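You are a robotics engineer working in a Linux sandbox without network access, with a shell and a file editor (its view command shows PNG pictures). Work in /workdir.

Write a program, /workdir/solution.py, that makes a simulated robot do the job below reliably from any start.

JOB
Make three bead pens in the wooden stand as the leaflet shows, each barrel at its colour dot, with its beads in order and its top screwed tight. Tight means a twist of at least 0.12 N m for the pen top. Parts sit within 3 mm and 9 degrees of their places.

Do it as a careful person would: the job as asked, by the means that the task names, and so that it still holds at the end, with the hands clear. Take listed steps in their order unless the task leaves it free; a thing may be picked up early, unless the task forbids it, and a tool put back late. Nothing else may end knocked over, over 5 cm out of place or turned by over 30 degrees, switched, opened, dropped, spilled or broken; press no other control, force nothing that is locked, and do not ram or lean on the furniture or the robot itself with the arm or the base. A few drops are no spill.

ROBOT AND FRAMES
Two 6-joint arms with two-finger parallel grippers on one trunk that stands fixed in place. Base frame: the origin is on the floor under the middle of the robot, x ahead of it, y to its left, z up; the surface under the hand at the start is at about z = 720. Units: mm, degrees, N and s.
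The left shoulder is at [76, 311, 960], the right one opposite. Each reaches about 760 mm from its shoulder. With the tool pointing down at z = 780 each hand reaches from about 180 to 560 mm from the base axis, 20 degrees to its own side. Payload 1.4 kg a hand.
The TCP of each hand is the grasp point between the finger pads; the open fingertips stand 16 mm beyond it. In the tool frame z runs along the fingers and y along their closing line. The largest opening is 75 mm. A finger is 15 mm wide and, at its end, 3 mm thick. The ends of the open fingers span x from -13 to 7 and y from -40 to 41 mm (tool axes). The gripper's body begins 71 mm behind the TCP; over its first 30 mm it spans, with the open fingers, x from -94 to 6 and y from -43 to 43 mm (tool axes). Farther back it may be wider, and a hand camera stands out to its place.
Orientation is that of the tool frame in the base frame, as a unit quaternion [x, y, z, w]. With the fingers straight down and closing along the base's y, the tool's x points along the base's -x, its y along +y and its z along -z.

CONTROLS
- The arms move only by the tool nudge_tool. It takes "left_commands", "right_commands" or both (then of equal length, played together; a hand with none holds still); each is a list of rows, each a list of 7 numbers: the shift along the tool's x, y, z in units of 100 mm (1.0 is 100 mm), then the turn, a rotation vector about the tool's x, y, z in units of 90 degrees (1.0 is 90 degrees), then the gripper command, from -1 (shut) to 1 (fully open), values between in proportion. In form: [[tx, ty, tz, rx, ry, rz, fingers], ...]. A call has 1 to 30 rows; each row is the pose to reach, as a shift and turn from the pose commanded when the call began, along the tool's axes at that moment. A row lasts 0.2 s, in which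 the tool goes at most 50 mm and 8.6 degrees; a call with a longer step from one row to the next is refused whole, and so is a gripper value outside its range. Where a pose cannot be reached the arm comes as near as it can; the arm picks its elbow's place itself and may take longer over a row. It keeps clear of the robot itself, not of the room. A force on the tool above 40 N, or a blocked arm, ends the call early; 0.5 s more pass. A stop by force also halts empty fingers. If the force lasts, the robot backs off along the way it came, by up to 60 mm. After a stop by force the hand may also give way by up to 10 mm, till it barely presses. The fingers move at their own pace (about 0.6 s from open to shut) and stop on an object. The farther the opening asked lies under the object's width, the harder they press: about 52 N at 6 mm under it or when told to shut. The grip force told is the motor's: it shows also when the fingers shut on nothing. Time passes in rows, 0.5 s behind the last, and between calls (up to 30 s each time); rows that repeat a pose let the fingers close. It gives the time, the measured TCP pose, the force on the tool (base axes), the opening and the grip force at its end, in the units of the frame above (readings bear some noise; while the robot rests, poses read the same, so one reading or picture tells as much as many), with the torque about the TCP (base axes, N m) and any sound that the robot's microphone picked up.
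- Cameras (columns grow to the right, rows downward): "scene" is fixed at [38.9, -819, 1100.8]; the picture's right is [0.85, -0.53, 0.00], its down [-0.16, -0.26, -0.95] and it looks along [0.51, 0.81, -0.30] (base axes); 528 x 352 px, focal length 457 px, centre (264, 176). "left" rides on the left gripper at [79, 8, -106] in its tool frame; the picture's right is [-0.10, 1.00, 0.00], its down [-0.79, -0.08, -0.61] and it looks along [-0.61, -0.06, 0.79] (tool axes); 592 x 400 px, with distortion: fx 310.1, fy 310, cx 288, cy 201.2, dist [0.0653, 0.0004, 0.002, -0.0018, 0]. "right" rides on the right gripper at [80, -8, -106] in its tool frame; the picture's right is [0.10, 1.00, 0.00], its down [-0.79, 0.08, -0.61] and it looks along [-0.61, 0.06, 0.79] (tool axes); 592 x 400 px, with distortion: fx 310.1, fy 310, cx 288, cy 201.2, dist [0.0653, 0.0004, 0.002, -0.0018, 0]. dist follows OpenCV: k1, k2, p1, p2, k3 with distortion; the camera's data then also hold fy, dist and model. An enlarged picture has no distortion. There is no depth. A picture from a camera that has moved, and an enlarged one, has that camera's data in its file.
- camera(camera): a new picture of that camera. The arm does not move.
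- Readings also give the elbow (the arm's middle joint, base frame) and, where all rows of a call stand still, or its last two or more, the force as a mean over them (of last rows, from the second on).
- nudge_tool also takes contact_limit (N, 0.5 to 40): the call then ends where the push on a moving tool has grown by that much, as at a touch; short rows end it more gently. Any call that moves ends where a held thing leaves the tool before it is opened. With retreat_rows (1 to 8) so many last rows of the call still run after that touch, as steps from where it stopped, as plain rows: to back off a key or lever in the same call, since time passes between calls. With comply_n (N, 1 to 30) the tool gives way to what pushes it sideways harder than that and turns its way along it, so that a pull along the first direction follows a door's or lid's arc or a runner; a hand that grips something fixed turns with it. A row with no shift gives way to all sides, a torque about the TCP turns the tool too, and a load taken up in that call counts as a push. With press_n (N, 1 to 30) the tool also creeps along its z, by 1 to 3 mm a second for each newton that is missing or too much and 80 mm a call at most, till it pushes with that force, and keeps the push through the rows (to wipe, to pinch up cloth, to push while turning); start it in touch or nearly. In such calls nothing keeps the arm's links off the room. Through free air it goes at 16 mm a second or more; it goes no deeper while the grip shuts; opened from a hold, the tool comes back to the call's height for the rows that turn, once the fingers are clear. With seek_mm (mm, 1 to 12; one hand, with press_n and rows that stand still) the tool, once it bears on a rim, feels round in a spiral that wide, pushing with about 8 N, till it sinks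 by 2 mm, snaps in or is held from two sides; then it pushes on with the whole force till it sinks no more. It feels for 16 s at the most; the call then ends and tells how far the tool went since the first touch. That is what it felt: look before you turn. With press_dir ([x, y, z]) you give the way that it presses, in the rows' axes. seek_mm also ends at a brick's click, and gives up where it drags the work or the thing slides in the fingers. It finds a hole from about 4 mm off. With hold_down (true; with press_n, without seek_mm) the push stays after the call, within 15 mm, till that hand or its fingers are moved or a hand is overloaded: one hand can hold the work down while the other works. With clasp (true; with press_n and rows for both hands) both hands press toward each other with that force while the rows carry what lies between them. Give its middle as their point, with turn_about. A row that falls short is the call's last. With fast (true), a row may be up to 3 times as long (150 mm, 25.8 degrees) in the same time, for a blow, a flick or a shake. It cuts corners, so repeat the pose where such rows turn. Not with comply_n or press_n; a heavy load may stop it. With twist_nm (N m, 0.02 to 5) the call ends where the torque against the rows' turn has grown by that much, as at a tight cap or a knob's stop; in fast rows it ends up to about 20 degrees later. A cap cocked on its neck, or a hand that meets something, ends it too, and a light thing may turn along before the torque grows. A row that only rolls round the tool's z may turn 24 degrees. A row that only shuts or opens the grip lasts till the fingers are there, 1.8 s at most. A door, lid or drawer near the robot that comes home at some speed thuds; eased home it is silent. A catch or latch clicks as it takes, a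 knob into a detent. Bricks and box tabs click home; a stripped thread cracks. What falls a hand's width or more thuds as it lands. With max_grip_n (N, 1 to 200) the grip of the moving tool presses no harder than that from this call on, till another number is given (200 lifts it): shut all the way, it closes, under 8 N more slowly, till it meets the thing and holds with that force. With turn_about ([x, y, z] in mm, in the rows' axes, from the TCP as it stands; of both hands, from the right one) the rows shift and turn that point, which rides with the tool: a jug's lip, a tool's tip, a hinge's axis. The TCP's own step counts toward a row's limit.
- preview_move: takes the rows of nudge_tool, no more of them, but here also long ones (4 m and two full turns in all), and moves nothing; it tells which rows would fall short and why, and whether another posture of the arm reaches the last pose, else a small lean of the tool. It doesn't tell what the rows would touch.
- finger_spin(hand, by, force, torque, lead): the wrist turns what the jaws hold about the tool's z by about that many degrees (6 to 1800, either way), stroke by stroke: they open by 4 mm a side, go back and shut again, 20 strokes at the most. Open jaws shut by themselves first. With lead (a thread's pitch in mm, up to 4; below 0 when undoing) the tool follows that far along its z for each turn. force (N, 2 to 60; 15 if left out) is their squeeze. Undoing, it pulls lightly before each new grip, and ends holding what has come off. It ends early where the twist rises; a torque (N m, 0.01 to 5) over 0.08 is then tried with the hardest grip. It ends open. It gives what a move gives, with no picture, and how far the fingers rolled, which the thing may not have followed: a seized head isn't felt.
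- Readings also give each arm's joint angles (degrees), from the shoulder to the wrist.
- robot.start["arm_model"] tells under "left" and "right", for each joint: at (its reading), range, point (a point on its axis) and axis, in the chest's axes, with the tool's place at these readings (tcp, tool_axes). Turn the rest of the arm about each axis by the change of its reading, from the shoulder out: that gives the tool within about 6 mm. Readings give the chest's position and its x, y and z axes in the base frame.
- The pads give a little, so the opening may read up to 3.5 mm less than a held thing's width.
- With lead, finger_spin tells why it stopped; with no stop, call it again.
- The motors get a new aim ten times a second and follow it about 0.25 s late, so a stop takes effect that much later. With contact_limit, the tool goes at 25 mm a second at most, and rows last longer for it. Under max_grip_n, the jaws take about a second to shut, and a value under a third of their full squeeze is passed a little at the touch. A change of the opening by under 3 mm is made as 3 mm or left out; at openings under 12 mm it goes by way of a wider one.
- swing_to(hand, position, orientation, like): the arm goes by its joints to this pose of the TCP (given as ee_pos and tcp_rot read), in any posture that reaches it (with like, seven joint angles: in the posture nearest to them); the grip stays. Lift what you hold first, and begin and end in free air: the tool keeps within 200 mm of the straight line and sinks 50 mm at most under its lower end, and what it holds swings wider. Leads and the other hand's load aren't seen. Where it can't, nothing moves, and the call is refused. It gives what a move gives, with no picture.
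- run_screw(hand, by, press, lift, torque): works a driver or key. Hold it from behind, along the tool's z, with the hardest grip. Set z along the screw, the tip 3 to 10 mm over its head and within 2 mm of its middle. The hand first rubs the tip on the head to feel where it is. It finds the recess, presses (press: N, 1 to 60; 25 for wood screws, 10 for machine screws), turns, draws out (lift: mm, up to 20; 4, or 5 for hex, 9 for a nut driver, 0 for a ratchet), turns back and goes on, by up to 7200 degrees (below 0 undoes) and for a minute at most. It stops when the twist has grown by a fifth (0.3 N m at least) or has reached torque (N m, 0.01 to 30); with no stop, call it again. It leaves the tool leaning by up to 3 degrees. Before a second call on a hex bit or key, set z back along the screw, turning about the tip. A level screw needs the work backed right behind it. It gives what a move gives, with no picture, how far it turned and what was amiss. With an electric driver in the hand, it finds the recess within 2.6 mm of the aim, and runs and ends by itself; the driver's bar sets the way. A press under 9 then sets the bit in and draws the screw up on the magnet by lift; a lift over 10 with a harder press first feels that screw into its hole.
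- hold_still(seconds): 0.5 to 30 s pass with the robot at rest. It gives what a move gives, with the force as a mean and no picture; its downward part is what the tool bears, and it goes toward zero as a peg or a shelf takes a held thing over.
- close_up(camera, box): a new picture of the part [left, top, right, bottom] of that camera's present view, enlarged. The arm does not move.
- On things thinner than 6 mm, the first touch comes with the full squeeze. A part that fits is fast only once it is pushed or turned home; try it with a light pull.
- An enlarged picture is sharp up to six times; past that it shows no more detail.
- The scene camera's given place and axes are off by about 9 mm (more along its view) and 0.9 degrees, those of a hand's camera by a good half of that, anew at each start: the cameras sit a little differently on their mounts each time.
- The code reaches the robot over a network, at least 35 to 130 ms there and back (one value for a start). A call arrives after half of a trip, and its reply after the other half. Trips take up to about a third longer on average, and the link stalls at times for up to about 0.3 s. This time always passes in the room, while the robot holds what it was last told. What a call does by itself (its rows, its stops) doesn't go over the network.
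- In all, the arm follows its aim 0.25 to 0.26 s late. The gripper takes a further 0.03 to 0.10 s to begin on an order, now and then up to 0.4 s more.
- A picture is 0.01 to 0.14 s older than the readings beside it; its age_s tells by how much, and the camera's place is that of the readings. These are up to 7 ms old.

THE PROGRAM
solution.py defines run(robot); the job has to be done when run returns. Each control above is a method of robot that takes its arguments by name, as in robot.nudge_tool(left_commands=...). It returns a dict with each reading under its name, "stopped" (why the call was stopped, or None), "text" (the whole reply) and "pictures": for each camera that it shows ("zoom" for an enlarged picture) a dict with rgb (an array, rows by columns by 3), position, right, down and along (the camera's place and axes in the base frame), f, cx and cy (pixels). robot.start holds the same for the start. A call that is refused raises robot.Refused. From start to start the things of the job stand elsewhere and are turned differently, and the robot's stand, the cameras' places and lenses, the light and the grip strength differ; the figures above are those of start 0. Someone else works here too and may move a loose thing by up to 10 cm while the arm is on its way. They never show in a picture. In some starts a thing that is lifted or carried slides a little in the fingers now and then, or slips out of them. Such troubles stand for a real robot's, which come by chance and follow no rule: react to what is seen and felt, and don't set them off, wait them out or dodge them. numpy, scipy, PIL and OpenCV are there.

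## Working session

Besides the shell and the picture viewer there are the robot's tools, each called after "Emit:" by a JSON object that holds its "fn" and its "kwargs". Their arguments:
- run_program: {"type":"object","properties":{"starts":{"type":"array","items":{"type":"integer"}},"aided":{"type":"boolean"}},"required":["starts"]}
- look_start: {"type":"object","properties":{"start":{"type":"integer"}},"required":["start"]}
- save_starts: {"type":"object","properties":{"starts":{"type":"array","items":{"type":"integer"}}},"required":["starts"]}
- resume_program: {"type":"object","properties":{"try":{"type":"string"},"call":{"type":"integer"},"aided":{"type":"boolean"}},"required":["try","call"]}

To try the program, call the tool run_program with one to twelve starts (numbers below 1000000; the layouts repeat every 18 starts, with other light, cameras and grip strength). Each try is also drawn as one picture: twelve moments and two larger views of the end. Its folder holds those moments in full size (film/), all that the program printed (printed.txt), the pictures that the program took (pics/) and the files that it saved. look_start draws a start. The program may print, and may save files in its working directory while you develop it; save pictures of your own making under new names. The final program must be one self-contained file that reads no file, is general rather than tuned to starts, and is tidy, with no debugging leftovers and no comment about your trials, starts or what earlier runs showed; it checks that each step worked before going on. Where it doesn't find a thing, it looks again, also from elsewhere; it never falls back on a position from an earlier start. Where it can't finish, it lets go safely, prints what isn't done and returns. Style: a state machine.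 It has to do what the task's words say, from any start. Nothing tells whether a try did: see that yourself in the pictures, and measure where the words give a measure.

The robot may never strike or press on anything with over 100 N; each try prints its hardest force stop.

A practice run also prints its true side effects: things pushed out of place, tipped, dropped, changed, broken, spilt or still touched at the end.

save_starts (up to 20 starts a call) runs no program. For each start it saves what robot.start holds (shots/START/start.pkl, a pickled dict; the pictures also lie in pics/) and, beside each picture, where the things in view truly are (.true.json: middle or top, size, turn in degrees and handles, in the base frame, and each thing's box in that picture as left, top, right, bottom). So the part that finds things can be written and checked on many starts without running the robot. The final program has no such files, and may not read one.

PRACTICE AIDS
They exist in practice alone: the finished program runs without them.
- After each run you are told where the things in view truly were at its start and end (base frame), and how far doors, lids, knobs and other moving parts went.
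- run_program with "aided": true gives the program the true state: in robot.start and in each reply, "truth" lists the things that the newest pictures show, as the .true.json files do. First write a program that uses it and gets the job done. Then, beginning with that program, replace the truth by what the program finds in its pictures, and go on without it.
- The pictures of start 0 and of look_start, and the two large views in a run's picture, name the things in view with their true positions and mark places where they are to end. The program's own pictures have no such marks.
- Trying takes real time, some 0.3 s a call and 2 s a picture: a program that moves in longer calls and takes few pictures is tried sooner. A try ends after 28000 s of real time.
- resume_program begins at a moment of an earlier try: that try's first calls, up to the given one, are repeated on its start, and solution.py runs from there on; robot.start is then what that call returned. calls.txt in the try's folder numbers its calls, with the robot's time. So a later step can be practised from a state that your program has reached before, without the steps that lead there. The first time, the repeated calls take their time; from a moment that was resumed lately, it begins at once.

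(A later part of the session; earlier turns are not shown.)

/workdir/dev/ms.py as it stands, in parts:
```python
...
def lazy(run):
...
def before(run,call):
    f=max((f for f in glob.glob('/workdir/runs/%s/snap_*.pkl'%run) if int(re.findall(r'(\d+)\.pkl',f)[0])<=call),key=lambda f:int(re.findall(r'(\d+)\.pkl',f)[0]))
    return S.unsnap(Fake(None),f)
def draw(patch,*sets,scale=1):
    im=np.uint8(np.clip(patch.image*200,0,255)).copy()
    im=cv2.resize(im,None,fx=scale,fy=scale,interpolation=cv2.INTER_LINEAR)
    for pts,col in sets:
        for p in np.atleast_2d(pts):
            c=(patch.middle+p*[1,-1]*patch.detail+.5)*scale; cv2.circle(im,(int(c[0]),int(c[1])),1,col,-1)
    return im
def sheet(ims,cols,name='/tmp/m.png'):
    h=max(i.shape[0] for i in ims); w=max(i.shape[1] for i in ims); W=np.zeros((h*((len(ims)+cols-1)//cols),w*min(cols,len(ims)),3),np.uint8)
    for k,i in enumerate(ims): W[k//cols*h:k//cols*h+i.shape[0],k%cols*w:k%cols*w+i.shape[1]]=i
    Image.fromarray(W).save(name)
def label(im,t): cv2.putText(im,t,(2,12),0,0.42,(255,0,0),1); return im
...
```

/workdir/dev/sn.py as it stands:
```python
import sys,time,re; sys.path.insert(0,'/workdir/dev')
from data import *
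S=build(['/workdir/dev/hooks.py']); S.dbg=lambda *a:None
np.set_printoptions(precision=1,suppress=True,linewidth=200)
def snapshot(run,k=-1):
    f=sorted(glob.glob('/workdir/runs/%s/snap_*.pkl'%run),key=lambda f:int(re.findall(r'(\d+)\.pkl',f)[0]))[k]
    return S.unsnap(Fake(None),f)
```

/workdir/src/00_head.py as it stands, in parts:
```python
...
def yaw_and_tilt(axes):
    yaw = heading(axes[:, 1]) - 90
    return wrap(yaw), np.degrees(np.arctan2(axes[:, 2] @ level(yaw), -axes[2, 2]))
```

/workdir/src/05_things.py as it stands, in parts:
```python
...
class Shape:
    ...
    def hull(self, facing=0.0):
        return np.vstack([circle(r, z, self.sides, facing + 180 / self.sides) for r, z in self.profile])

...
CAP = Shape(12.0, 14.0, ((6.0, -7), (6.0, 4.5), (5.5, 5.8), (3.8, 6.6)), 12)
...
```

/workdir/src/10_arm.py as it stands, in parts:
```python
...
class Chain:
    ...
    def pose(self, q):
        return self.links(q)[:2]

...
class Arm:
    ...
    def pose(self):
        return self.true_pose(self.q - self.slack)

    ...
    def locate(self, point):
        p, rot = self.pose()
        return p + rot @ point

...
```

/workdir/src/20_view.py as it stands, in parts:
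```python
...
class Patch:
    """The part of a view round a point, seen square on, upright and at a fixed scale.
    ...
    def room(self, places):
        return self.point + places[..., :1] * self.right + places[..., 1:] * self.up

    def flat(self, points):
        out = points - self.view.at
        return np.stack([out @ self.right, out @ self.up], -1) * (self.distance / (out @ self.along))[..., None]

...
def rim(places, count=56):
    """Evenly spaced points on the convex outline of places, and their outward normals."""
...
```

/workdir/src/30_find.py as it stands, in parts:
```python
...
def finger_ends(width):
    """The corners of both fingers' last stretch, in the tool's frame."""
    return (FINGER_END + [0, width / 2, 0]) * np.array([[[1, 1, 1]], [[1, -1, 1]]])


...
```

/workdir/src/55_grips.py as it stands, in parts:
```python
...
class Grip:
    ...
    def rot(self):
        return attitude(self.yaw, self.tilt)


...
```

```bash
cd /workdir; ls runs/039_start87 | grep -v snap; cat dev/truth.py; awk '/STATE screw/{f=1} f' runs/039_start87/dbg.txt | grep -v "  st \|STATE\|  top\|moved" | cut -c1-170 | sed -n '1,6p;36,62p'; grep "  st " runs/039_start87/dbg.txt | sed -n '1p;20p;38,44p' 
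```

```text
calls.txt
dbg.txt
film
film.png
log.pkl
pics
printed.txt
solution.py
import sys,pickle,numpy as np
# usage: truth.py RUN call name
L=pickle.load(open('/workdir/runs/%s/log.pkl'%sys.argv[1],'rb')); n=int(sys.argv[2])
last={}
for c in L['calls']:
    if c['n']<=n and c.get('truth'):
        for t in c['truth']:
            if sys.argv[3] in t['name']: print(c['n'],t['name'],t['centre'],t.get('tilt'),t.get('yaw')) if c['n']>n-int(sys.argv[4]) else 0
1125 merit 6.92
1125 stance left -80.00 60.00 60.00 20.00
1136 holder waist [ 2.  -2.1 -1. ] True [ 0.1 -0.1  0.5] 9.20 51.40 [0.1 0.4 0.3]
1150   centre [-2.   4.5  0. ] [np.float64(-0.3), np.float64(0.6), np.float64(0.7), np.float64(-1.0), np.float64(-0.5), np.float64(0.4)]
1158 stroke [-0.1  0.1  0.8] [-0.6  0.5  0.6] 40 M 0.07 w 21.6 [-5.1 -4.9  0.1] 60.00 20.00 []
1168 stroke [ 1.8  0.9 -1. ] [0.3 0.  1.4] 39 M 0.09 w 21.6 [-4.2 -5.6  0.4] 60.00 20.00 []
1372 stroke [-1.  -1.7 -1.2] [-1.2 -0.4 -1.1] 40 M 0.11 w 10.5 [-4.7 -5.7  0.6] 60.00 20.00 []
1378 stroke [ 0.8  1.  -0.3] [ 0.6 -0.   0.1] 40 M 0.11 w 11.1 [-3.5 -3.5  0.3] 60.00 20.00 []
1384 stroke [-1.4  0.1 -1.2] [-0.2 -0.3 -1. ] 40 M 0.13 w 10.8 [-4.9 -4.6 -0.2] 60.00 20.00 []
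1390 stroke [-0.1 -0.8 -1.6] [-0.3 -0.2 -0.3] 40 M 0.10 w 10.8 [-4.3 -5.1  0.5] 60.00 20.00 []
1396 stroke [0.8 0.9 1. ] [0.4 0.3 0.5] 40 M 0.16 w 11.1 [-4.5 -5.   0. ] 60.00 20.00 []
1402 stroke [ 0.4 -0.1 -0.7] [0.3 0.4 0.3] 40 M 0.15 w 10.9 [-4.3 -4.8  0.8] 60.00 20.00 []
1408 stroke [ 0.4 -0.5 -0.7] [ 0.  -0.2  0.2] 39 M 0.16 w 10.9 [-4.6 -4.1  1.3] 60.00 20.00 []
1414 stroke [-0.   0.1 -0.3] [-0.9 -0.  -0.3] 39 M 0.20 w 10.8 [-4.6 -5.  -0.2] 60.00 20.00 []
1421 stroke [-0.2 -0.7  1.6] [-0.6  0.3  5.9] 25 M 0.02 w 0.0 [-1.7 -1.6  0.7] 60.00 37.75 []
1429 stroke [ 1.4 -1.2 -0.5] [-1.7 -1.7 -0.6] 21 M 0.07 w 0.0 [2.5 2.3 0.6] 60.00 37.75 []
1437 stroke [-0.2 -0.4  0.2] [-1.6  0.1  1.2] 23 M 0.05 w 0.0 [1.6 1.9 0.3] 60.00 37.75 []
1441 TROUBLE the fingers did not close on the top of the pink pen
1458 check top 0.70 [ 2.2 -0.9] gap 0.15
1458 merit 6.92
1458 stance left -80.00 60.00 60.00 20.00
1469 holder waist [ 3.7 -5.1 -2.1] True [-0.2  0.1  1. ] 9.10 50.60 [1.1 0.7 1.1]
1483   centre [-0.3 -2.9 -1.8] [np.float64(-0.3), np.float64(0.2), np.float64(0.6), np.float64(-0.6), np.float64(-0.3), np.float64(0.4)]
1493 stroke [-0.8 -0.1 -0.1] [1.7 1.6 3.9] 39 M 0.10 w 21.0 [-4.4 -4.8 -0.5] 60.00 20.00 []
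1505 stroke [-0.2  0.1 -0.2] [1.2 1.3 3. ] 40 M 0.12 w 21.0 [-5.9 -4.6 -0.6] 60.00 20.00 []
1511 stroke [-0.7  1.1  1.4] [-1.   1.6  1. ] 39 M 0.19 w 10.9 [-5.2 -4.2  0.7] 60.00 20.00 []
1517 stroke [1.6 1.1 1.3] [0.  2.3 0.8] 39 M 0.26 w 11.1 [-4. -5.  1.] 60.00 20.00 []
1525 stroke [ 0.2 -0.7  0. ] [-2.  -0.2  0.5] 40 M 0.16 w 10.4 [-5.5 -5.8  1.2] 60.00 20.00 []
1531 stroke [ 1.  -0.7  0.6] [-1.6  0.7  0.1] 39 M 0.23 w 10.8 [-6.  -5.4 -0.2] 60.00 20.00 []
1537 stroke [ 0.2 -0.4  0.2] [-1.3  0.9 -0.2] 39 M 0.24 w 10.9 [-5.4 -5.5  0.6] 60.00 20.00 []
1544 stroke [ 0.9 -0.8 -0.4] [-3.5  1.4  1.8] 30 M 0.05 w 0.0 [-1.4 -1.2  0.7] 60.00 33.09 []
1550 stroke [-0.4  0.2  0.5] [ 1.5 -1.5 -4.1] 28 M 0.05 w 0.0 [-4.5 -4.4  0.4] 60.00 33.09 []
1556 stroke [-0.4 -0.4 -1.7] [-0.7 -4.8 -8.3] 27 M 0.03 w 0.0 [-4.4 -4.4  0.2] 60.00 33.09 []
1160   st [('b', [564.0, 122.0, 802.0], [732.0, 872.0], -79.0)]
1294   st [('b', [564.0, 122.0, 802.0], [732.0, 872.0], -78.0)]
1410   st [('b', [564.0, 122.0, 802.0], [732.0, 872.0], -77.0)]
1416   st [('b', [564.0, 122.0, 802.0], [732.0, 872.0], -78.0)]
1423   st [('b', [565.0, 124.0, 802.0], [732.0, 872.0], -79.0)]
1431   st [('b', [565.0, 125.0, 802.0], [732.0, 872.0], -80.0)]
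1439   st [('b', [566.0, 125.0, 802.0], [732.0, 872.0], -80.0)]
1495   st [('b', [565.0, 120.0, 802.0], [732.0, 872.0], -79.0)]
1507   st [('b', [565.0, 120.0, 802.0], [732.0, 872.0], -79.0)]
```

```bash
cd /workdir; awk '/STATE screw teal/{f=1} f' runs/039_start87/dbg.txt | cut -c1-170 | head -70; tail -20 runs/039_start87/printed.txt | cut -c1-600
```

```text
2099 STATE screw teal None 2919.80
2099 merit 11.19
2099 stance right 30.00 35.00 0.00 -70.00
2115 holder waist [ 3.2  0.6 -3.4] True [-0.   0.4  0. ] 9.20 50.70 [-1.3 -0.9 -0.1]
2120   top 0.68 [1.2 1.4]
2124   top 0.69 [1.5 0.5]
2128   top 0.35 [-5.  -8.8]
2128   centre [-0.9 -1.3  0.8] [np.float64(0.0), np.float64(-0.2), np.float64(0.0), np.float64(0.2)]
2140 stroke [-0.8  0.6  0.3] [-0.3  1.3 -1.5] 70 M 0.10 w 21.1 [-6.   1.5 -0.5] 0.00 -70.00 []
2142   st [('b', [567.0, 55.0, 802.0], [732.0, 872.0], -33.0)]
2154 stroke [ 0.3 -0.1 -1.4] [-0.5  1.8 -0.7] 70 M 0.09 w 21.1 [-8.2  1.9 -1.2] 0.00 -70.00 []
2156   st [('b', [567.0, 55.0, 802.0], [732.0, 872.0], -33.0)]
2160 stroke [ 0.4 -0.1 -0.3] [ 0.2  0.8 -1.2] 70 M 0.15 w 11.1 [-7.   1.5  0.5] 0.00 -70.00 []
2162   st [('b', [567.0, 55.0, 802.0], [732.0, 872.0], -33.0)]
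2166 stroke [-1.1 -0.8 -0.5] [ 0.1  0.7 -1.1] 70 M 0.14 w 11.1 [-6.9  2.1 -0.1] 0.00 -70.00 []
2168   st [('b', [568.0, 54.0, 802.0], [732.0, 872.0], -33.0)]
2172 stroke [ 0.2  0.5 -1.4] [ 0.4  0.9 -1. ] 70 M 0.08 w 11.1 [-5.2  1.4 -0.7] 0.00 -70.00 []
2174   st [('b', [568.0, 55.0, 802.0], [732.0, 872.0], -32.0)]
2178 stroke [ 1.  -0.4  1.2] [ 1.1 -0.3  0.9] 70 M 0.10 w 11.1 [-6.3  0.8 -0.3] 0.00 -70.00 []
2180   st [('b', [568.0, 55.0, 802.0], [732.0, 872.0], -32.0)]
2184 stroke [-0.5  0.9  1.2] [0.5 1.5 1. ] 70 M 0.12 w 10.9 [-8.1  2.  -1.1] 0.00 -70.00 []
2186   st [('b', [568.0, 55.0, 802.0], [732.0, 872.0], -32.0)]
2190 stroke [ 0.1 -1.6 -0.1] [ 0.7  0.7 -0.6] 70 M 0.10 w 11.1 [-7.9  1.2 -0.2] 0.00 -70.00 []
2192   st [('b', [568.0, 54.0, 802.0], [732.0, 872.0], -32.0)]
2196 stroke [0.5 1.9 1.1] [0.9 0.3 1.1] 70 M 0.12 w 10.9 [-7.1  2.7 -1.2] 0.00 -70.00 []
2198   st [('b', [568.0, 55.0, 802.0], [732.0, 872.0], -32.0)]
2202 stroke [-0.2  0.1 -0.1] [ 0.8  0.4 -0.1] 70 M 0.06 w 10.9 [-6.8  2.2 -0.1] 0.00 -70.00 []
2204   st [('b', [568.0, 55.0, 802.0], [732.0, 872.0], -32.0)]
2208 stroke [-0.2 -1.4  1.2] [0.6 0.3 0.8] 70 M 0.12 w 10.8 [-6.6  1.9 -0.7] 0.00 -70.00 []
2210   st [('b', [568.0, 54.0, 802.0], [732.0, 872.0], -32.0)]
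2214 stroke [ 0.1 -0.2 -1.3] [ 0.5  0.6 -1.5] 70 M 0.11 w 10.8 [-7.1  2.2 -0.9] 0.00 -70.00 []
2216   st [('b', [568.0, 54.0, 802.0], [732.0, 872.0], -32.0)]
2220 stroke [ 0.4 -0.3  1.2] [0.3 0.  1.7] 70 M 0.10 w 10.5 [-6.8  2.2 -0.3] 0.00 -70.00 []
2222   st [('b', [568.0, 54.0, 802.0], [732.0, 872.0], -31.0)]
2230 stroke [ 0.2 -0.6 -1.3] [ 0.6  0.5 -1.3] 70 M 0.12 w 10.9 [-7.4  1.7 -2.6] 0.00 -70.00 []
2232   st [('b', [568.0, 55.0, 802.0], [732.0, 872.0], -31.0)]
2240 stroke [-0.3  0.2 -1.3] [ 0.5  0.9 -1.4] 70 M 0.15 w 10.9 [-6.5  2.7 -0.1] 0.00 -70.00 []
2242   st [('b', [568.0, 55.0, 802.0], [732.0, 872.0], -31.0)]
2246 stroke [-0.3  0.4  0. ] [0.3 0.3 0.3] 70 M 0.14 w 10.9 [-6.4  2.8 -0.5] 0.00 -70.00 []
2248   st [('b', [568.0, 55.0, 802.0], [732.0, 872.0], -31.0)]
2252 stroke [-1.4 -0.6  0.3] [-0.4  0.6  0.4] 70 M 0.12 w 10.8 [-4.8  1.7  0.3] 0.00 -70.00 []
2254   st [('b', [568.0, 54.0, 802.0], [732.0, 872.0], -31.0)]
2258 stroke [ 0.9  0.6 -1. ] [ 0.9 -0.2 -1.2] 70 M 0.09 w 11.1 [-7.5  2.4 -0.8] 0.00 -70.00 []
2260   st [('b', [568.0, 54.0, 802.0], [732.0, 872.0], -31.0)]
2264 stroke [ 1.6 -1.1  0.4] [ 0.8 -1.3  0.2] 70 M 0.11 w 10.9 [-7.3  2.  -0.8] 0.00 -70.00 []
2266   st [('b', [568.0, 54.0, 802.0], [732.0, 872.0], -31.0)]
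2270 stroke [0.  0.5 1.2] [ 0.5 -0.6  1.4] 70 M 0.08 w 10.1 [-5.8  1.2 -0.4] 0.00 -70.00 []
2272   st [('b', [568.0, 54.0, 802.0], [732.0, 872.0], -31.0)]
2276 stroke [ 0.   0.8 -0.7] [ 0.2  0.2 -0.8] 70 M 0.12 w 10.8 [-6.4  1.7  0.2] 0.00 -70.00 []
2278   st [('b', [568.0, 55.0, 802.0], [732.0, 872.0], -30.0)]
2282 stroke [-0.7  0.2  0.1] [ 0.4 -0.2 -0. ] 69 M 0.17 w 10.8 [-7.3  1.6 -0.6] 0.00 -70.00 []
2284   st [('b', [568.0, 54.0, 802.0], [732.0, 872.0], -31.0)]
2288 stroke [-1.1  0.2  0.5] [-2.  -5.7  3. ] 71 M 0.05 w 0.0 [-8.2  2.3 -1. ] 0.00 -70.00 []
2290   st [('b', [569.0, 54.0, 802.0], [732.0, 872.0], -32.0)]
2294 stroke [1.8 0.7 0.3] [-1.5 -3.7  1.1] 70 M 0.10 w 0.0 [-8.5  0.9 -0.2] 0.00 -70.00 []
2296   st [('b', [570.0, 55.0, 802.0], [732.0, 872.0], -31.0)]
2300 stroke [ 0.   1.4 -0.1] [-1.1 -2.1  0.5] 70 M 0.08 w 0.0 [-7.8  1.3 -0.6] 0.00 -70.00 []
2302   st [('b', [572.0, 55.0, 804.0], [734.0, 874.0], -31.0)]
2304 TROUBLE the fingers did not close on the top of the teal pen
2304 STATE recover teal None 3215.20
Trouble: the top part did not come between the fingers
Trouble: the fingers did not close on the top of the pink pen
Trouble: the fingers did not close on the top of the pink pen
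Trouble: the fingers did not close on the top of the pink pen
Trouble: the fingers did not close on the top of the pink pen
Trouble: the fingers did not close on the top of the pink pen
Trouble: the right hand has no room to turn
Trouble: the fingers did not close on the top of the teal pen
ABORT too many troubles
```

```bash
cd /workdir; cat dev/pp.py; cat dev/ms.py; ls runs/039_start87/pics | wc -l; ls runs/039_start87/pics | tail -5
```

```text
import sys,pickle,glob,os,re
from PIL import Image,ImageDraw
# usage: pp.py cols scale run:regex ...
cols,sc=int(sys.argv[1]),float(sys.argv[2]); it=[]
for a in sys.argv[3:]:
    run,pat=a.split(':',1); r,n=run.split('_'); run='%s_start%s'%(r,n)
    L=pickle.load(open('/workdir/runs/%s/log.pkl'%run,'rb'))
    files=sorted(glob.glob('/workdir/runs/%s/pics/*_zoom.png'%run),key=lambda f:int(os.path.basename(f).split('_')[0]))[-len(L['views']):]
    it+=[(f,v,n) for f,v in zip(files,L['views'][-len(files):]) if re.search(pat,'%d %s'%(v['call'],v['tag']))]
w,h=int(592*sc),int(400*sc); W=Image.new('RGB',(w*min(cols,len(it)),h*((len(it)+cols-1)//cols))); d=ImageDraw.Draw(W)
for k,(f,v,n) in enumerate(it):
    W.paste(Image.open(f).convert('RGB').rotate(180).resize((w,h),Image.LANCZOS),(k%cols*w,k//cols*h)); d.text((k%cols*w+2,k//cols*h+2),'%s: %d %s %s'%(n,v['call'],v['side'][0],v['tag']),fill=(255,0,0))
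W.save('/tmp/m.png'); print(len(it))
from sn import *
import cv2
def lazy(run):
    L=pickle.load(open('/workdir/runs/%s/log.pkl'%run,'rb'))
    files=sorted(glob.glob('/workdir/runs/%s/pics/*_zoom.png'%run),key=lambda f:int(os.path.basename(f).split('_')[0]))[-len(L['views']):]
    for pic in L['start']['pictures'].values():
        if pic['rgb'] is None: pic['rgb']=np.zeros((400,592,3),np.uint8)
    V={v['call']:(f,v) for f,v in zip(files,L['views'])}
    def view(call):
        f,v=V[call]; arm=S.Arm(Fake(L['start']),v['side']); arm.errors=v['errors']; arm.white=v['white']; arm.q=v['q']; arm.width=v['width']
        w=S.View(arm,v['q'],dict(v['pic'],rgb=np.array(Image.open(f).convert('RGB')))); w.tag=v['tag']; w.call=call; return w
    return L,V,view
def before(run,call):
    f=max((f for f in glob.glob('/workdir/runs/%s/snap_*.pkl'%run) if int(re.findall(r'(\d+)\.pkl',f)[0])<=call),key=lambda f:int(re.findall(r'(\d+)\.pkl',f)[0]))
    return S.unsnap(Fake(None),f)
def draw(patch,*sets,scale=1):
    im=np.uint8(np.clip(patch.image*200,0,255)).copy()
    im=cv2.resize(im,None,fx=scale,fy=scale,interpolation=cv2.INTER_LINEAR)
    for pts,col in sets:
        for p in np.atleast_2d(pts):
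            c=(patch.middle+p*[1,-1]*patch.detail+.5)*scale; cv2.circle(im,(int(c[0]),int(c[1])),1,col,-1)
    return im
def sheet(ims,cols,name='/tmp/m.png'):
    h=max(i.shape[0] for i in ims); w=max(i.shape[1] for i in ims); W=np.zeros((h*((len(ims)+cols-1)//cols),w*min(cols,len(ims)),3),np.uint8)
    for k,i in enumerate(ims): W[k//cols*h:k//cols*h+i.shape[0],k%cols*w:k%cols*w+i.shape[1]]=i
    Image.fromarray(W).save(name)
def label(im,t): cv2.putText(im,t,(2,12),0,0.42,(255,0,0),1); return im
if __name__=='__main__':
    run='035_start36'; L,V,view=lazy(run); ims=[]
    for n in (456,466,472):
        own,side=view(n),view(n+1); j=before(run,n); pen=j.room.pens[2]; arm=own.arm
        p,rot=arm.pose(); centre=p+rot@(S.pinch_points(7,20.)+[-1,0,0])
        patch=S.Patch(side,centre,(30,30),6.0)
        shift,score,outline=S.finger_near(patch,p,rot,arm.width,10); off=patch.room(shift)-centre
        tip=pen.tip+[2.6,2.1,-2]; seen=S.rod_near(side,tip,20,8)
        print(n,shift,score,off,seen.score,side.at,centre, S.yaw_and_tilt(rot))
        ims.append(draw(patch,(outline,(255,0,0)),(patch.flat(tip),(0,0,255)),(patch.flat(side.at+side.ray(seen.pixel)*200),(0,255,0)),(S.rim(patch.flat(centre+off+S.ROUND.hull()))[0],(255,255,0))))
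        patch=S.Patch(own,centre,(30,30),6.0)
        ims.append(draw(patch,(patch.flat(p+S.finger_points(arm.width)@rot.T),(255,0,0)),(patch.flat(tip-off),(0,0,255)),(S.rim(patch.flat(centre+S.ROUND.hull()))[0],(255,255,0))))
    sheet(ims,4)
872
964_zoom.png
972_zoom.json
972_zoom.png
993_zoom.json
993_zoom.png
```

```bash
cd /workdir; python3 dev/pp.py 4 0.6 039_87:'^(2120|2124|2128|2142|2162|2222|2272|2284|2290|2296|1410|1416) '
```

```text
12
```

View /tmp/m.png

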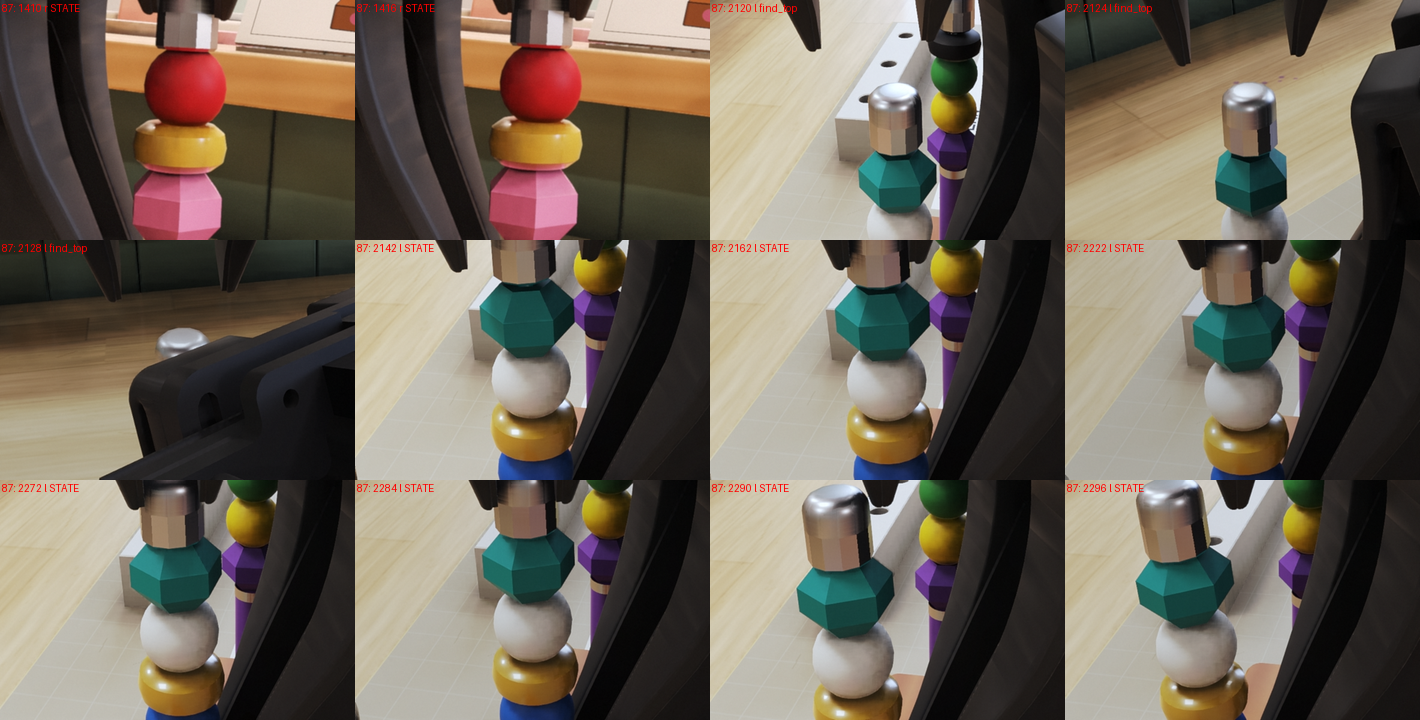

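```bash
cd /workdir/dev; cat sn.py; cat > t1.py <<'E'
from ms import *
ims=[]
for run,calls,k in (('039_start87',(2120,2124,2142,2162,2272),1),('039_start72',(1034,1050,1062,1204,1210),0)):
    L,V,view=lazy(run); j=before(run,calls[0]); pen=j.room.pens[k]
    for n in calls:
        v=view(n); arm=v.arm; p,rot=arm.pose()
        c=pen.crown+([-0.9,-1.3,0.8] if k else [-0.3,1,-2.8])
        patch=S.Patch(v,c,(22,28),6.0)
        ims.append(label(draw(patch,(patch.flat(p+S.finger_ends(arm.width).reshape(-1,3)@rot.T),(255,0,0)),(S.rim(patch.flat(c+S.CAP.hull()))[0],(255,255,0))),'%d'%n))
        print(n,arm.locate(S.HEEL)-c,S.yaw_and_tilt(rot))
sheet(ims,5)
E
python3 t1.py
```

```text
import sys,time,re; sys.path.insert(0,'/workdir/dev')
from data import *
S=build(['/workdir/dev/hooks.py']); S.dbg=lambda *a:None
np.set_printoptions(precision=1,suppress=True,linewidth=200)
def snapshot(run,k=-1):
    f=sorted(glob.glob('/workdir/runs/%s/snap_*.pkl'%run),key=lambda f:int(re.findall(r'(\d+)\.pkl',f)[0]))[k]
    return S.unsnap(Fake(None),f)
2120 [ 2.7  4.8 19. ] (np.float64(-69.72979929980761), np.float64(34.935401850828185))
2124 [-0.5  1.2 13.1] (np.float64(-35.219995575893506), np.float64(34.72192137329118))
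2142 [-0.2  3.  -6. ] (np.float64(-70.47060910124019), np.float64(34.87836948299687))
2162 [ 0.2  2.7 -5.6] (np.float64(-70.22461506522684), np.float64(34.814720266134145))
2272 [ 0.2  1.5 -3.1] (np.float64(-70.03820613413635), np.float64(35.08834300565239))
1034 [-3.5 -1.1 17.5] (np.float64(0.29972811283931833), np.float64(39.60147032266425))
1050 [-0.1 -1.6 -5.3] (np.float64(-0.24045138124574805), np.float64(39.68288955995246))
1062 [ 1.   0.4 -4.6] (np.float64(-0.3395423197025309), np.float64(39.84350234327543))
1204 [ 0.9 -0.2 -4. ] (np.float64(0.005931593495517973), np.float64(40.01051513025806))
1210 [ 2.7 -0.7 -3.6] (np.float64(-0.4640230151338187), np.float64(40.333313194841686))
```

View /tmp/m.png

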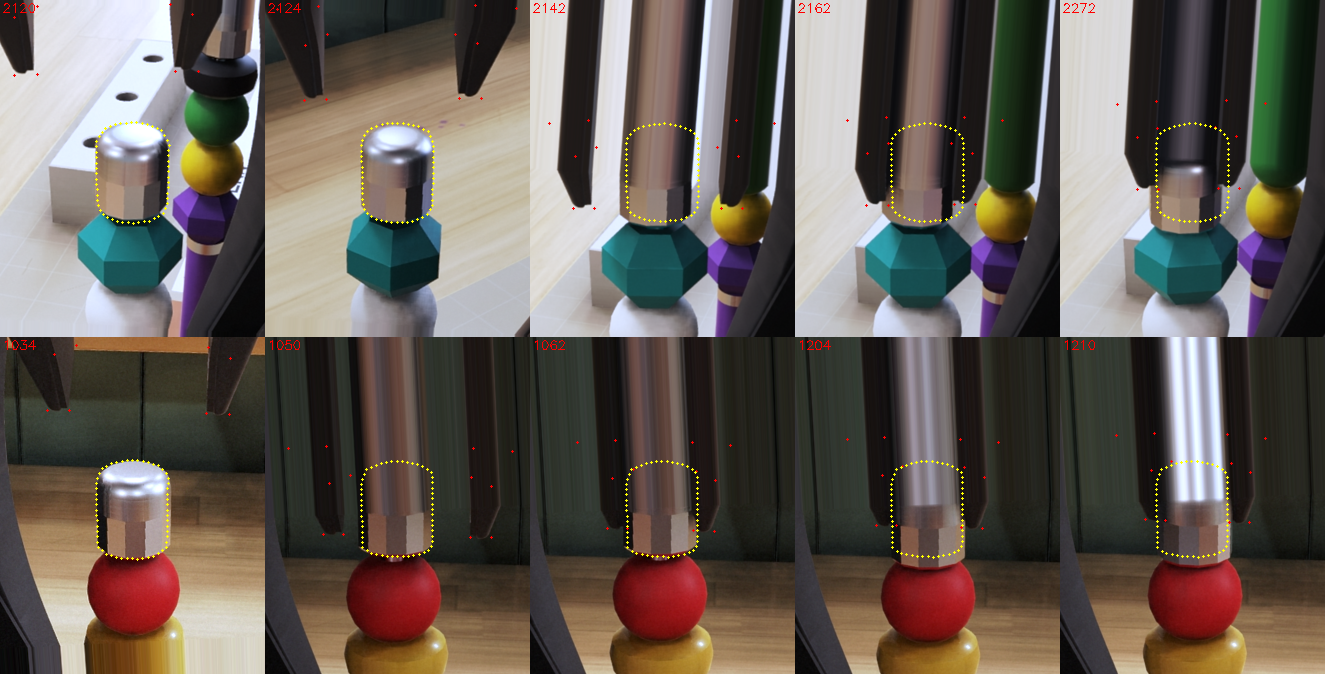

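```bash
cd /workdir; awk '/STATE screw teal/{f=1} f' runs/039_start86/dbg.txt | grep -v "  st " | cut -c1-220 | sed -n '1,10p;30,36p;52,72p'; cat dev/calls.py
```

```text
1420 STATE screw teal None 2170.80
1420 merit 4.72
1420 stance left 10.00 10.00 40.00 -20.00
1430 holder waist [ 3.  -0.3 -3. ] True [-0.1  0.2 -0.5] 9.20 57.00 [-1.   1.6  0.1]
1435   top 0.73 [-3.5  4.3]
1439   top 0.73 [-0.8  4.8]
1443   top 0.70 [2.9 4.1]
1443   centre [5.9 2.4 0.2] [np.float64(-0.1), np.float64(-0.2), np.float64(0.3), np.float64(0.1), np.float64(-0.1), np.float64(0.2)]
1449 stroke [0.7 0.2 0.9] [2.2 0.5 1.4] 60 M 0.04 w 20.7 [-1.3 -1.  -1.5] 40.00 -20.00 []
1459 stroke [-0.6 -0.9 -0.3] [1.2 2.6 0.2] 60 M 0.05 w 20.7 [-5.  -3.3 -1.1] 40.00 -20.00 []
1619 stroke [1.7 1.  0.7] [0.5 1.1 0.2] 60 M 0.03 w 11.0 [-6.4 -4.9 -0.7] 40.00 -20.00 []
1625 stroke [ 1.2  0.7 -0.7] [ 0.4  1.  -1. ] 59 M 0.09 w 11.0 [-5.9 -4.3 -0.1] 40.00 -20.00 []
1631 stroke [0.7 1.3 0.5] [ 0.2  1.5 -0.2] 59 M 0.08 w 11.0 [-6.8 -5.6  0.6] 40.00 -20.00 []
1637 stroke [0.9 1.2 0.4] [ 0.5  1.2 -0.4] 59 M 0.13 w 11.0 [-8.4 -5.1  0.2] 40.00 -20.00 []
1643 stroke [-0.1  1.2 -1. ] [-0.2  1.6 -1.2] 59 M 0.18 w 11.0 [-6.6 -4.6 -0.2] 40.00 -20.00 []
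1648 TROUBLE the right hand has no room to turn
1648 STATE recover teal None 2481.30
1685   centre [ 6.5  2.5 -1.6] [np.float64(-0.1), np.float64(-0.1), np.float64(0.4), np.float64(-0.2), np.float64(-0.2), np.float64(0.3)]
1697 stroke [-0.8  0.3 -1.1] [0.9 3.8 0.2] 60 M 0.08 w 20.9 [-4.4 -2.8 -0.8] 40.00 -20.00 []
1705 stroke [1.6 0.8 0.1] [1.1 4.4 1.8] 59 M 0.08 w 20.9 [-5.4 -2.8 -1.4] 40.00 -20.00 []
1715 stroke [ 0.6 -0.7  0.2] [-0.7  1.1  0.4] 58 M 0.28 w 11.0 [-6.6 -4.5 -0.4] 40.00 -20.00 []
1723 stroke [-0.9 -0.8  1.3] [-0.9  1.   1.2] 58 M 0.29 w 11.0 [-5.3 -1.8 -0.1] 40.00 -20.00 []
1733 stroke [ 1.   0.5 -0.4] [-0.3  1.1  1. ] 59 M 0.23 w 11.0 [-6.8 -4.3  0.1] 40.00 -20.00 []
1749 stroke [0.3 0.  0.9] [-1.7  1.4  0.5] 59 M 0.25 w 10.6 [1.6 0.5 3.2] 40.00 -20.00 []
1753 STATE leave teal None 2630.60
1764 check top 0.67 [-5.4 -2.6] gap 0.27
1764 STATE choose teal None 2655.50
1764 STATE screw purple None 2655.50
1764 merit 2.77
1764 stance left -10.00 5.00 20.00 -50.00
1772 holder waist [-2.2  3.  12.2] True [ 0.2 -0.6  0.6] 8.50 57.20 [-0.7  1.1  0.7]
1777   top 0.70 [-2.9 -1.2]
1781   top 0.68 [-3.7  0.6]
1785   top 0.75 [-1.9  1.9]
1785   centre [ 1.2  3.2 -0.2] [np.float64(-0.2), np.float64(0.0), np.float64(0.4), np.float64(-0.1), np.float64(-0.2), np.float64(0.1)]
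1793 stroke [-0.  -0.4  0.1] [-1.5  3.  -2.7] 21 M 0.03 w 20.7 [5.2 2.4 0.6] 20.00 1.48 []
1801 stroke [-0.9 -0.2  0.7] [-0.5  3.4 -4.5] 19 M 0.01 w 20.7 [ 2.8  0.8 -0.5] 20.00 1.48 []
1813 stroke [-1.3 -0.   0.1] [-0.8  0.1  0.6] 18 M 0.06 w 11.0 [3.5 1.5 0.2] 20.00 1.48 []
import sys,pickle,numpy as np
np.set_printoptions(precision=1,suppress=True,linewidth=200)
L=pickle.load(open('/workdir/runs/%s/log.pkl'%sys.argv[1],'rb'))
a,b=int(sys.argv[2]),int(sys.argv[3])
for c in L['calls']:
    if a<=c['n']<=b:
        print(c['n'],c.get('t'),c['name'][:5],c['rows'],c['stack'].replace('play<','')[:34],*([c['side'][0],c['p'],c['yt'],'aim',c['aimp']-c['p'],'F',c['force'],'w',c['w']] if 'p' in c else []),c.get('stopped') or '',[n[:110] for n in c.get("notes",[]) if "allow a turn" not in n] or '')
```

```bash
cd /workdir; python3 dev/calls.py 039_start86 1641 1648 | cut -c1-330; python3 dev/calls.py 039_start86 1768 1797 | cut -c1-330; python3 dev/pp.py 3 0.7 039_86:'^(1766|1767|1768|1769|1770|1777) '
```

```text
1641 2473.7 nudge 14 follow<pivot<stroke<tighten r [465.3 -47.7 885.4] [39.8 11.5] aim [-0.5  4.7 12.2] F [ 3.1  3.7 -0.4] w 20.9  
1642 None previ 14 allowed<follow<pivot<stroke  ['every row is in reach']
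1643 2477.5 nudge 14 follow<pivot<stroke<tighten r [465.2 -45.5 885.3] [-19.1  10.2] aim [10.2  3.4 -4.2] F [-6.6 -4.6 -0.2] w 11.0  
1644 2478.6 hold_ 0 rest<look<STATE<stroke<tighten r [465.2 -45.5 885.3] [-19.4  10.1] aim [10.2  3.4 -4.2] F [-6.6 -5.5 -0.3] w 11.0  
1645 None close 0 look<STATE<stroke<tighten<screw  
1646 None previ 14 allowed<follow<pivot<stroke  ['every row is in reach']
1647 2480.4 nudge 14 follow<pivot<stroke<tighten r [465.4 -46.3 885.3] [-19.5  10.2] aim [ 0.2  2.9 12.9] F [-3.2 -1.6  0. ] w 20.9  ["right hand out of reach, approached as far as the arm can: row 1 (row 1: the arm can't take that pose from thi"]
1648 2481.3 swing 0 resync<follow<pivot<stroke r [469.8 -43.6 885.3] [-19.6  10.9] aim [4.4 4.8 1.5] F [ 0.7 -0.3  0.5] w 21.1  
1768 2666.0 nudge 7 follow<go<hold_barrel<screw l [ 447.7 -116.5  809.4] [-10.2  71.3] aim [  2.5   2.7 -10.3] F [-2.1  3.2  1.6] w 30.1  
1769 2667.8 nudge 6 trim<settle<hold_barrel<screw l [ 448.1 -115.4  806.2] [-9.9 71.2] aim [ 2.   1.1 -6.2] F [-2.2  2.5  0.4] w 30.1  
1770 2669.1 nudge 3 trim<settle<hold_barrel<screw l [ 446.9 -115.3  801.5] [-10.3  70.6] aim [3.5 0.7 2.2] F [-2.4  2.7  1.2] w 30.1  
1771 2670.3 nudge 3 trim<settle<hold_barrel<screw l [ 447.7 -115.   803.1] [-10.   70.9] aim [2.6 1.2 0.8] F [-0.6  2.2  0.8] w 30.1  
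1772 2671.8 nudge 3 grip<hold_barrel<screw<run l [ 447.7 -115.7  803.7] [-10.1  71. ] aim [2.6 1.8 0.2] F [-0.7  1.1  0.7] w 8.5  
1773 2676.6 nudge 21 follow<travel<find_top<tighten r [ 462.  -117.1  911.2] [-51.    4.6] aim [ 1.   1.3 -5.9] F [-5.7 -2.2 -1.7] w 20.7  
1774 None previ 3 allowed<follow<pivot<find_top  ['every row is in reach']
1775 2678.0 nudge 3 follow<pivot<find_top<tighten r [ 462.2 -118.4  908.9] [-50.1   5. ] aim [-0.2 -1.5 -3.5] F [2.4 1.5 0.5] w 20.7  
1776 2679.2 hold_ 0 rest<look<find_top<tighten<screw r [ 462.2 -118.4  908.9] [-50.1   5. ] aim [-0.2 -1.5 -3.5] F [1.8 0.8 0.9] w 20.7  
1777 None close 0 look<find_top<tighten<screw<run  
1778 None previ 8 allowed<follow<pivot<find_top  ['every row is in reach']
1779 2681.7 nudge 8 follow<pivot<find_top<tighten r [ 462.  -120.5  908.5] [-15.4   5.2] aim [ 2.6  5.9 -4.9] F [-4.3 -2.6 -0.5] w 20.7  
1780 2682.9 hold_ 0 rest<look<find_top<tighten<screw r [ 462.  -120.4  908.5] [-15.3   5.2] aim [ 2.6  5.8 -4.9] F [-4.2 -2.2 -0.5] w 20.7  
1781 None close 0 look<find_top<tighten<screw<run  
1782 None previ 8 allowed<follow<pivot<find_top  ['every row is in reach']
1783 2685.4 nudge 8 follow<pivot<find_top<tighten r [ 461.3 -121.4  909.7] [19.6  5.2] aim [ 0.8  5.6 -6.2] F [-4.7 -2.1 -1. ] w 20.7  
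1784 2686.6 hold_ 0 rest<look<find_top<tighten<screw r [ 461.2 -121.3  909.7] [19.7  5.2] aim [ 0.8  5.5 -6.2] F [-4.8 -1.7 -0.3] w 20.7  
1785 None close 0 look<find_top<tighten<screw<run  
1786 None previ 7 allowed<follow<go<hover  ['every row is in reach']
1787 2689.0 nudge 7 follow<go<hover<tighten r [ 462.9 -117.3  888.7] [19.   5.2] aim [ -3.7   3.5 -13.6] F [-0.6 -0.8  1.2] w 20.7  
1788 None previ 6 allowed<trim<settle<hover  ['every row is in reach']
1789 2690.9 nudge 6 trim<settle<hover<tighten r [ 462.1 -117.3  888.1] [19.8  5.1] aim [-0.2  1.6 -5.3] F [-0.7  0.   0.5] w 20.7  
1790 None previ 3 allowed<trim<settle<hover  ['every row is in reach']
1791 2692.3 nudge 3 trim<settle<hover<tighten r [ 461.5 -117.4  885.9] [19.8  4.8] aim [-0.1  2.5 -3.1] F [-1.5 -1.7 -0.8] w 20.7  
1792 None previ 15 allowed<follow<pivot<stroke  ['right hand would fall short: row 7 (row 7: the arm would meet the other arm; short by 0.0 mm and 5.0 degrees; ']
1793 2694.9 nudge 8 follow<pivot<stroke<tighten r [ 460.  -113.8  883. ] [-1.5  4.5] aim [ 1.3 -4.4  6.2] F [5.2 2.4 0.6] w 20.7  
1794 2696.0 hold_ 0 rest<look<STATE<stroke<tighten r [ 459.5 -114.5  882.2] [-1.8  4.4] aim [ 1.8 -3.8  7. ] F [4.6 1.7 0.1] w 20.7  
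1795 None close 0 look<STATE<stroke<tighten<screw  
1796 None previ 8 allowed<follow<pivot<stroke  ['every row is in reach']
1797 2698.6 nudge 8 follow<pivot<stroke<tighten r [ 463.6 -117.5  886.1] [19.7  5.3] aim [ 1.5  6.  -5.9] F [-5.5 -3.3 -0.9] w 20.7  
2
```

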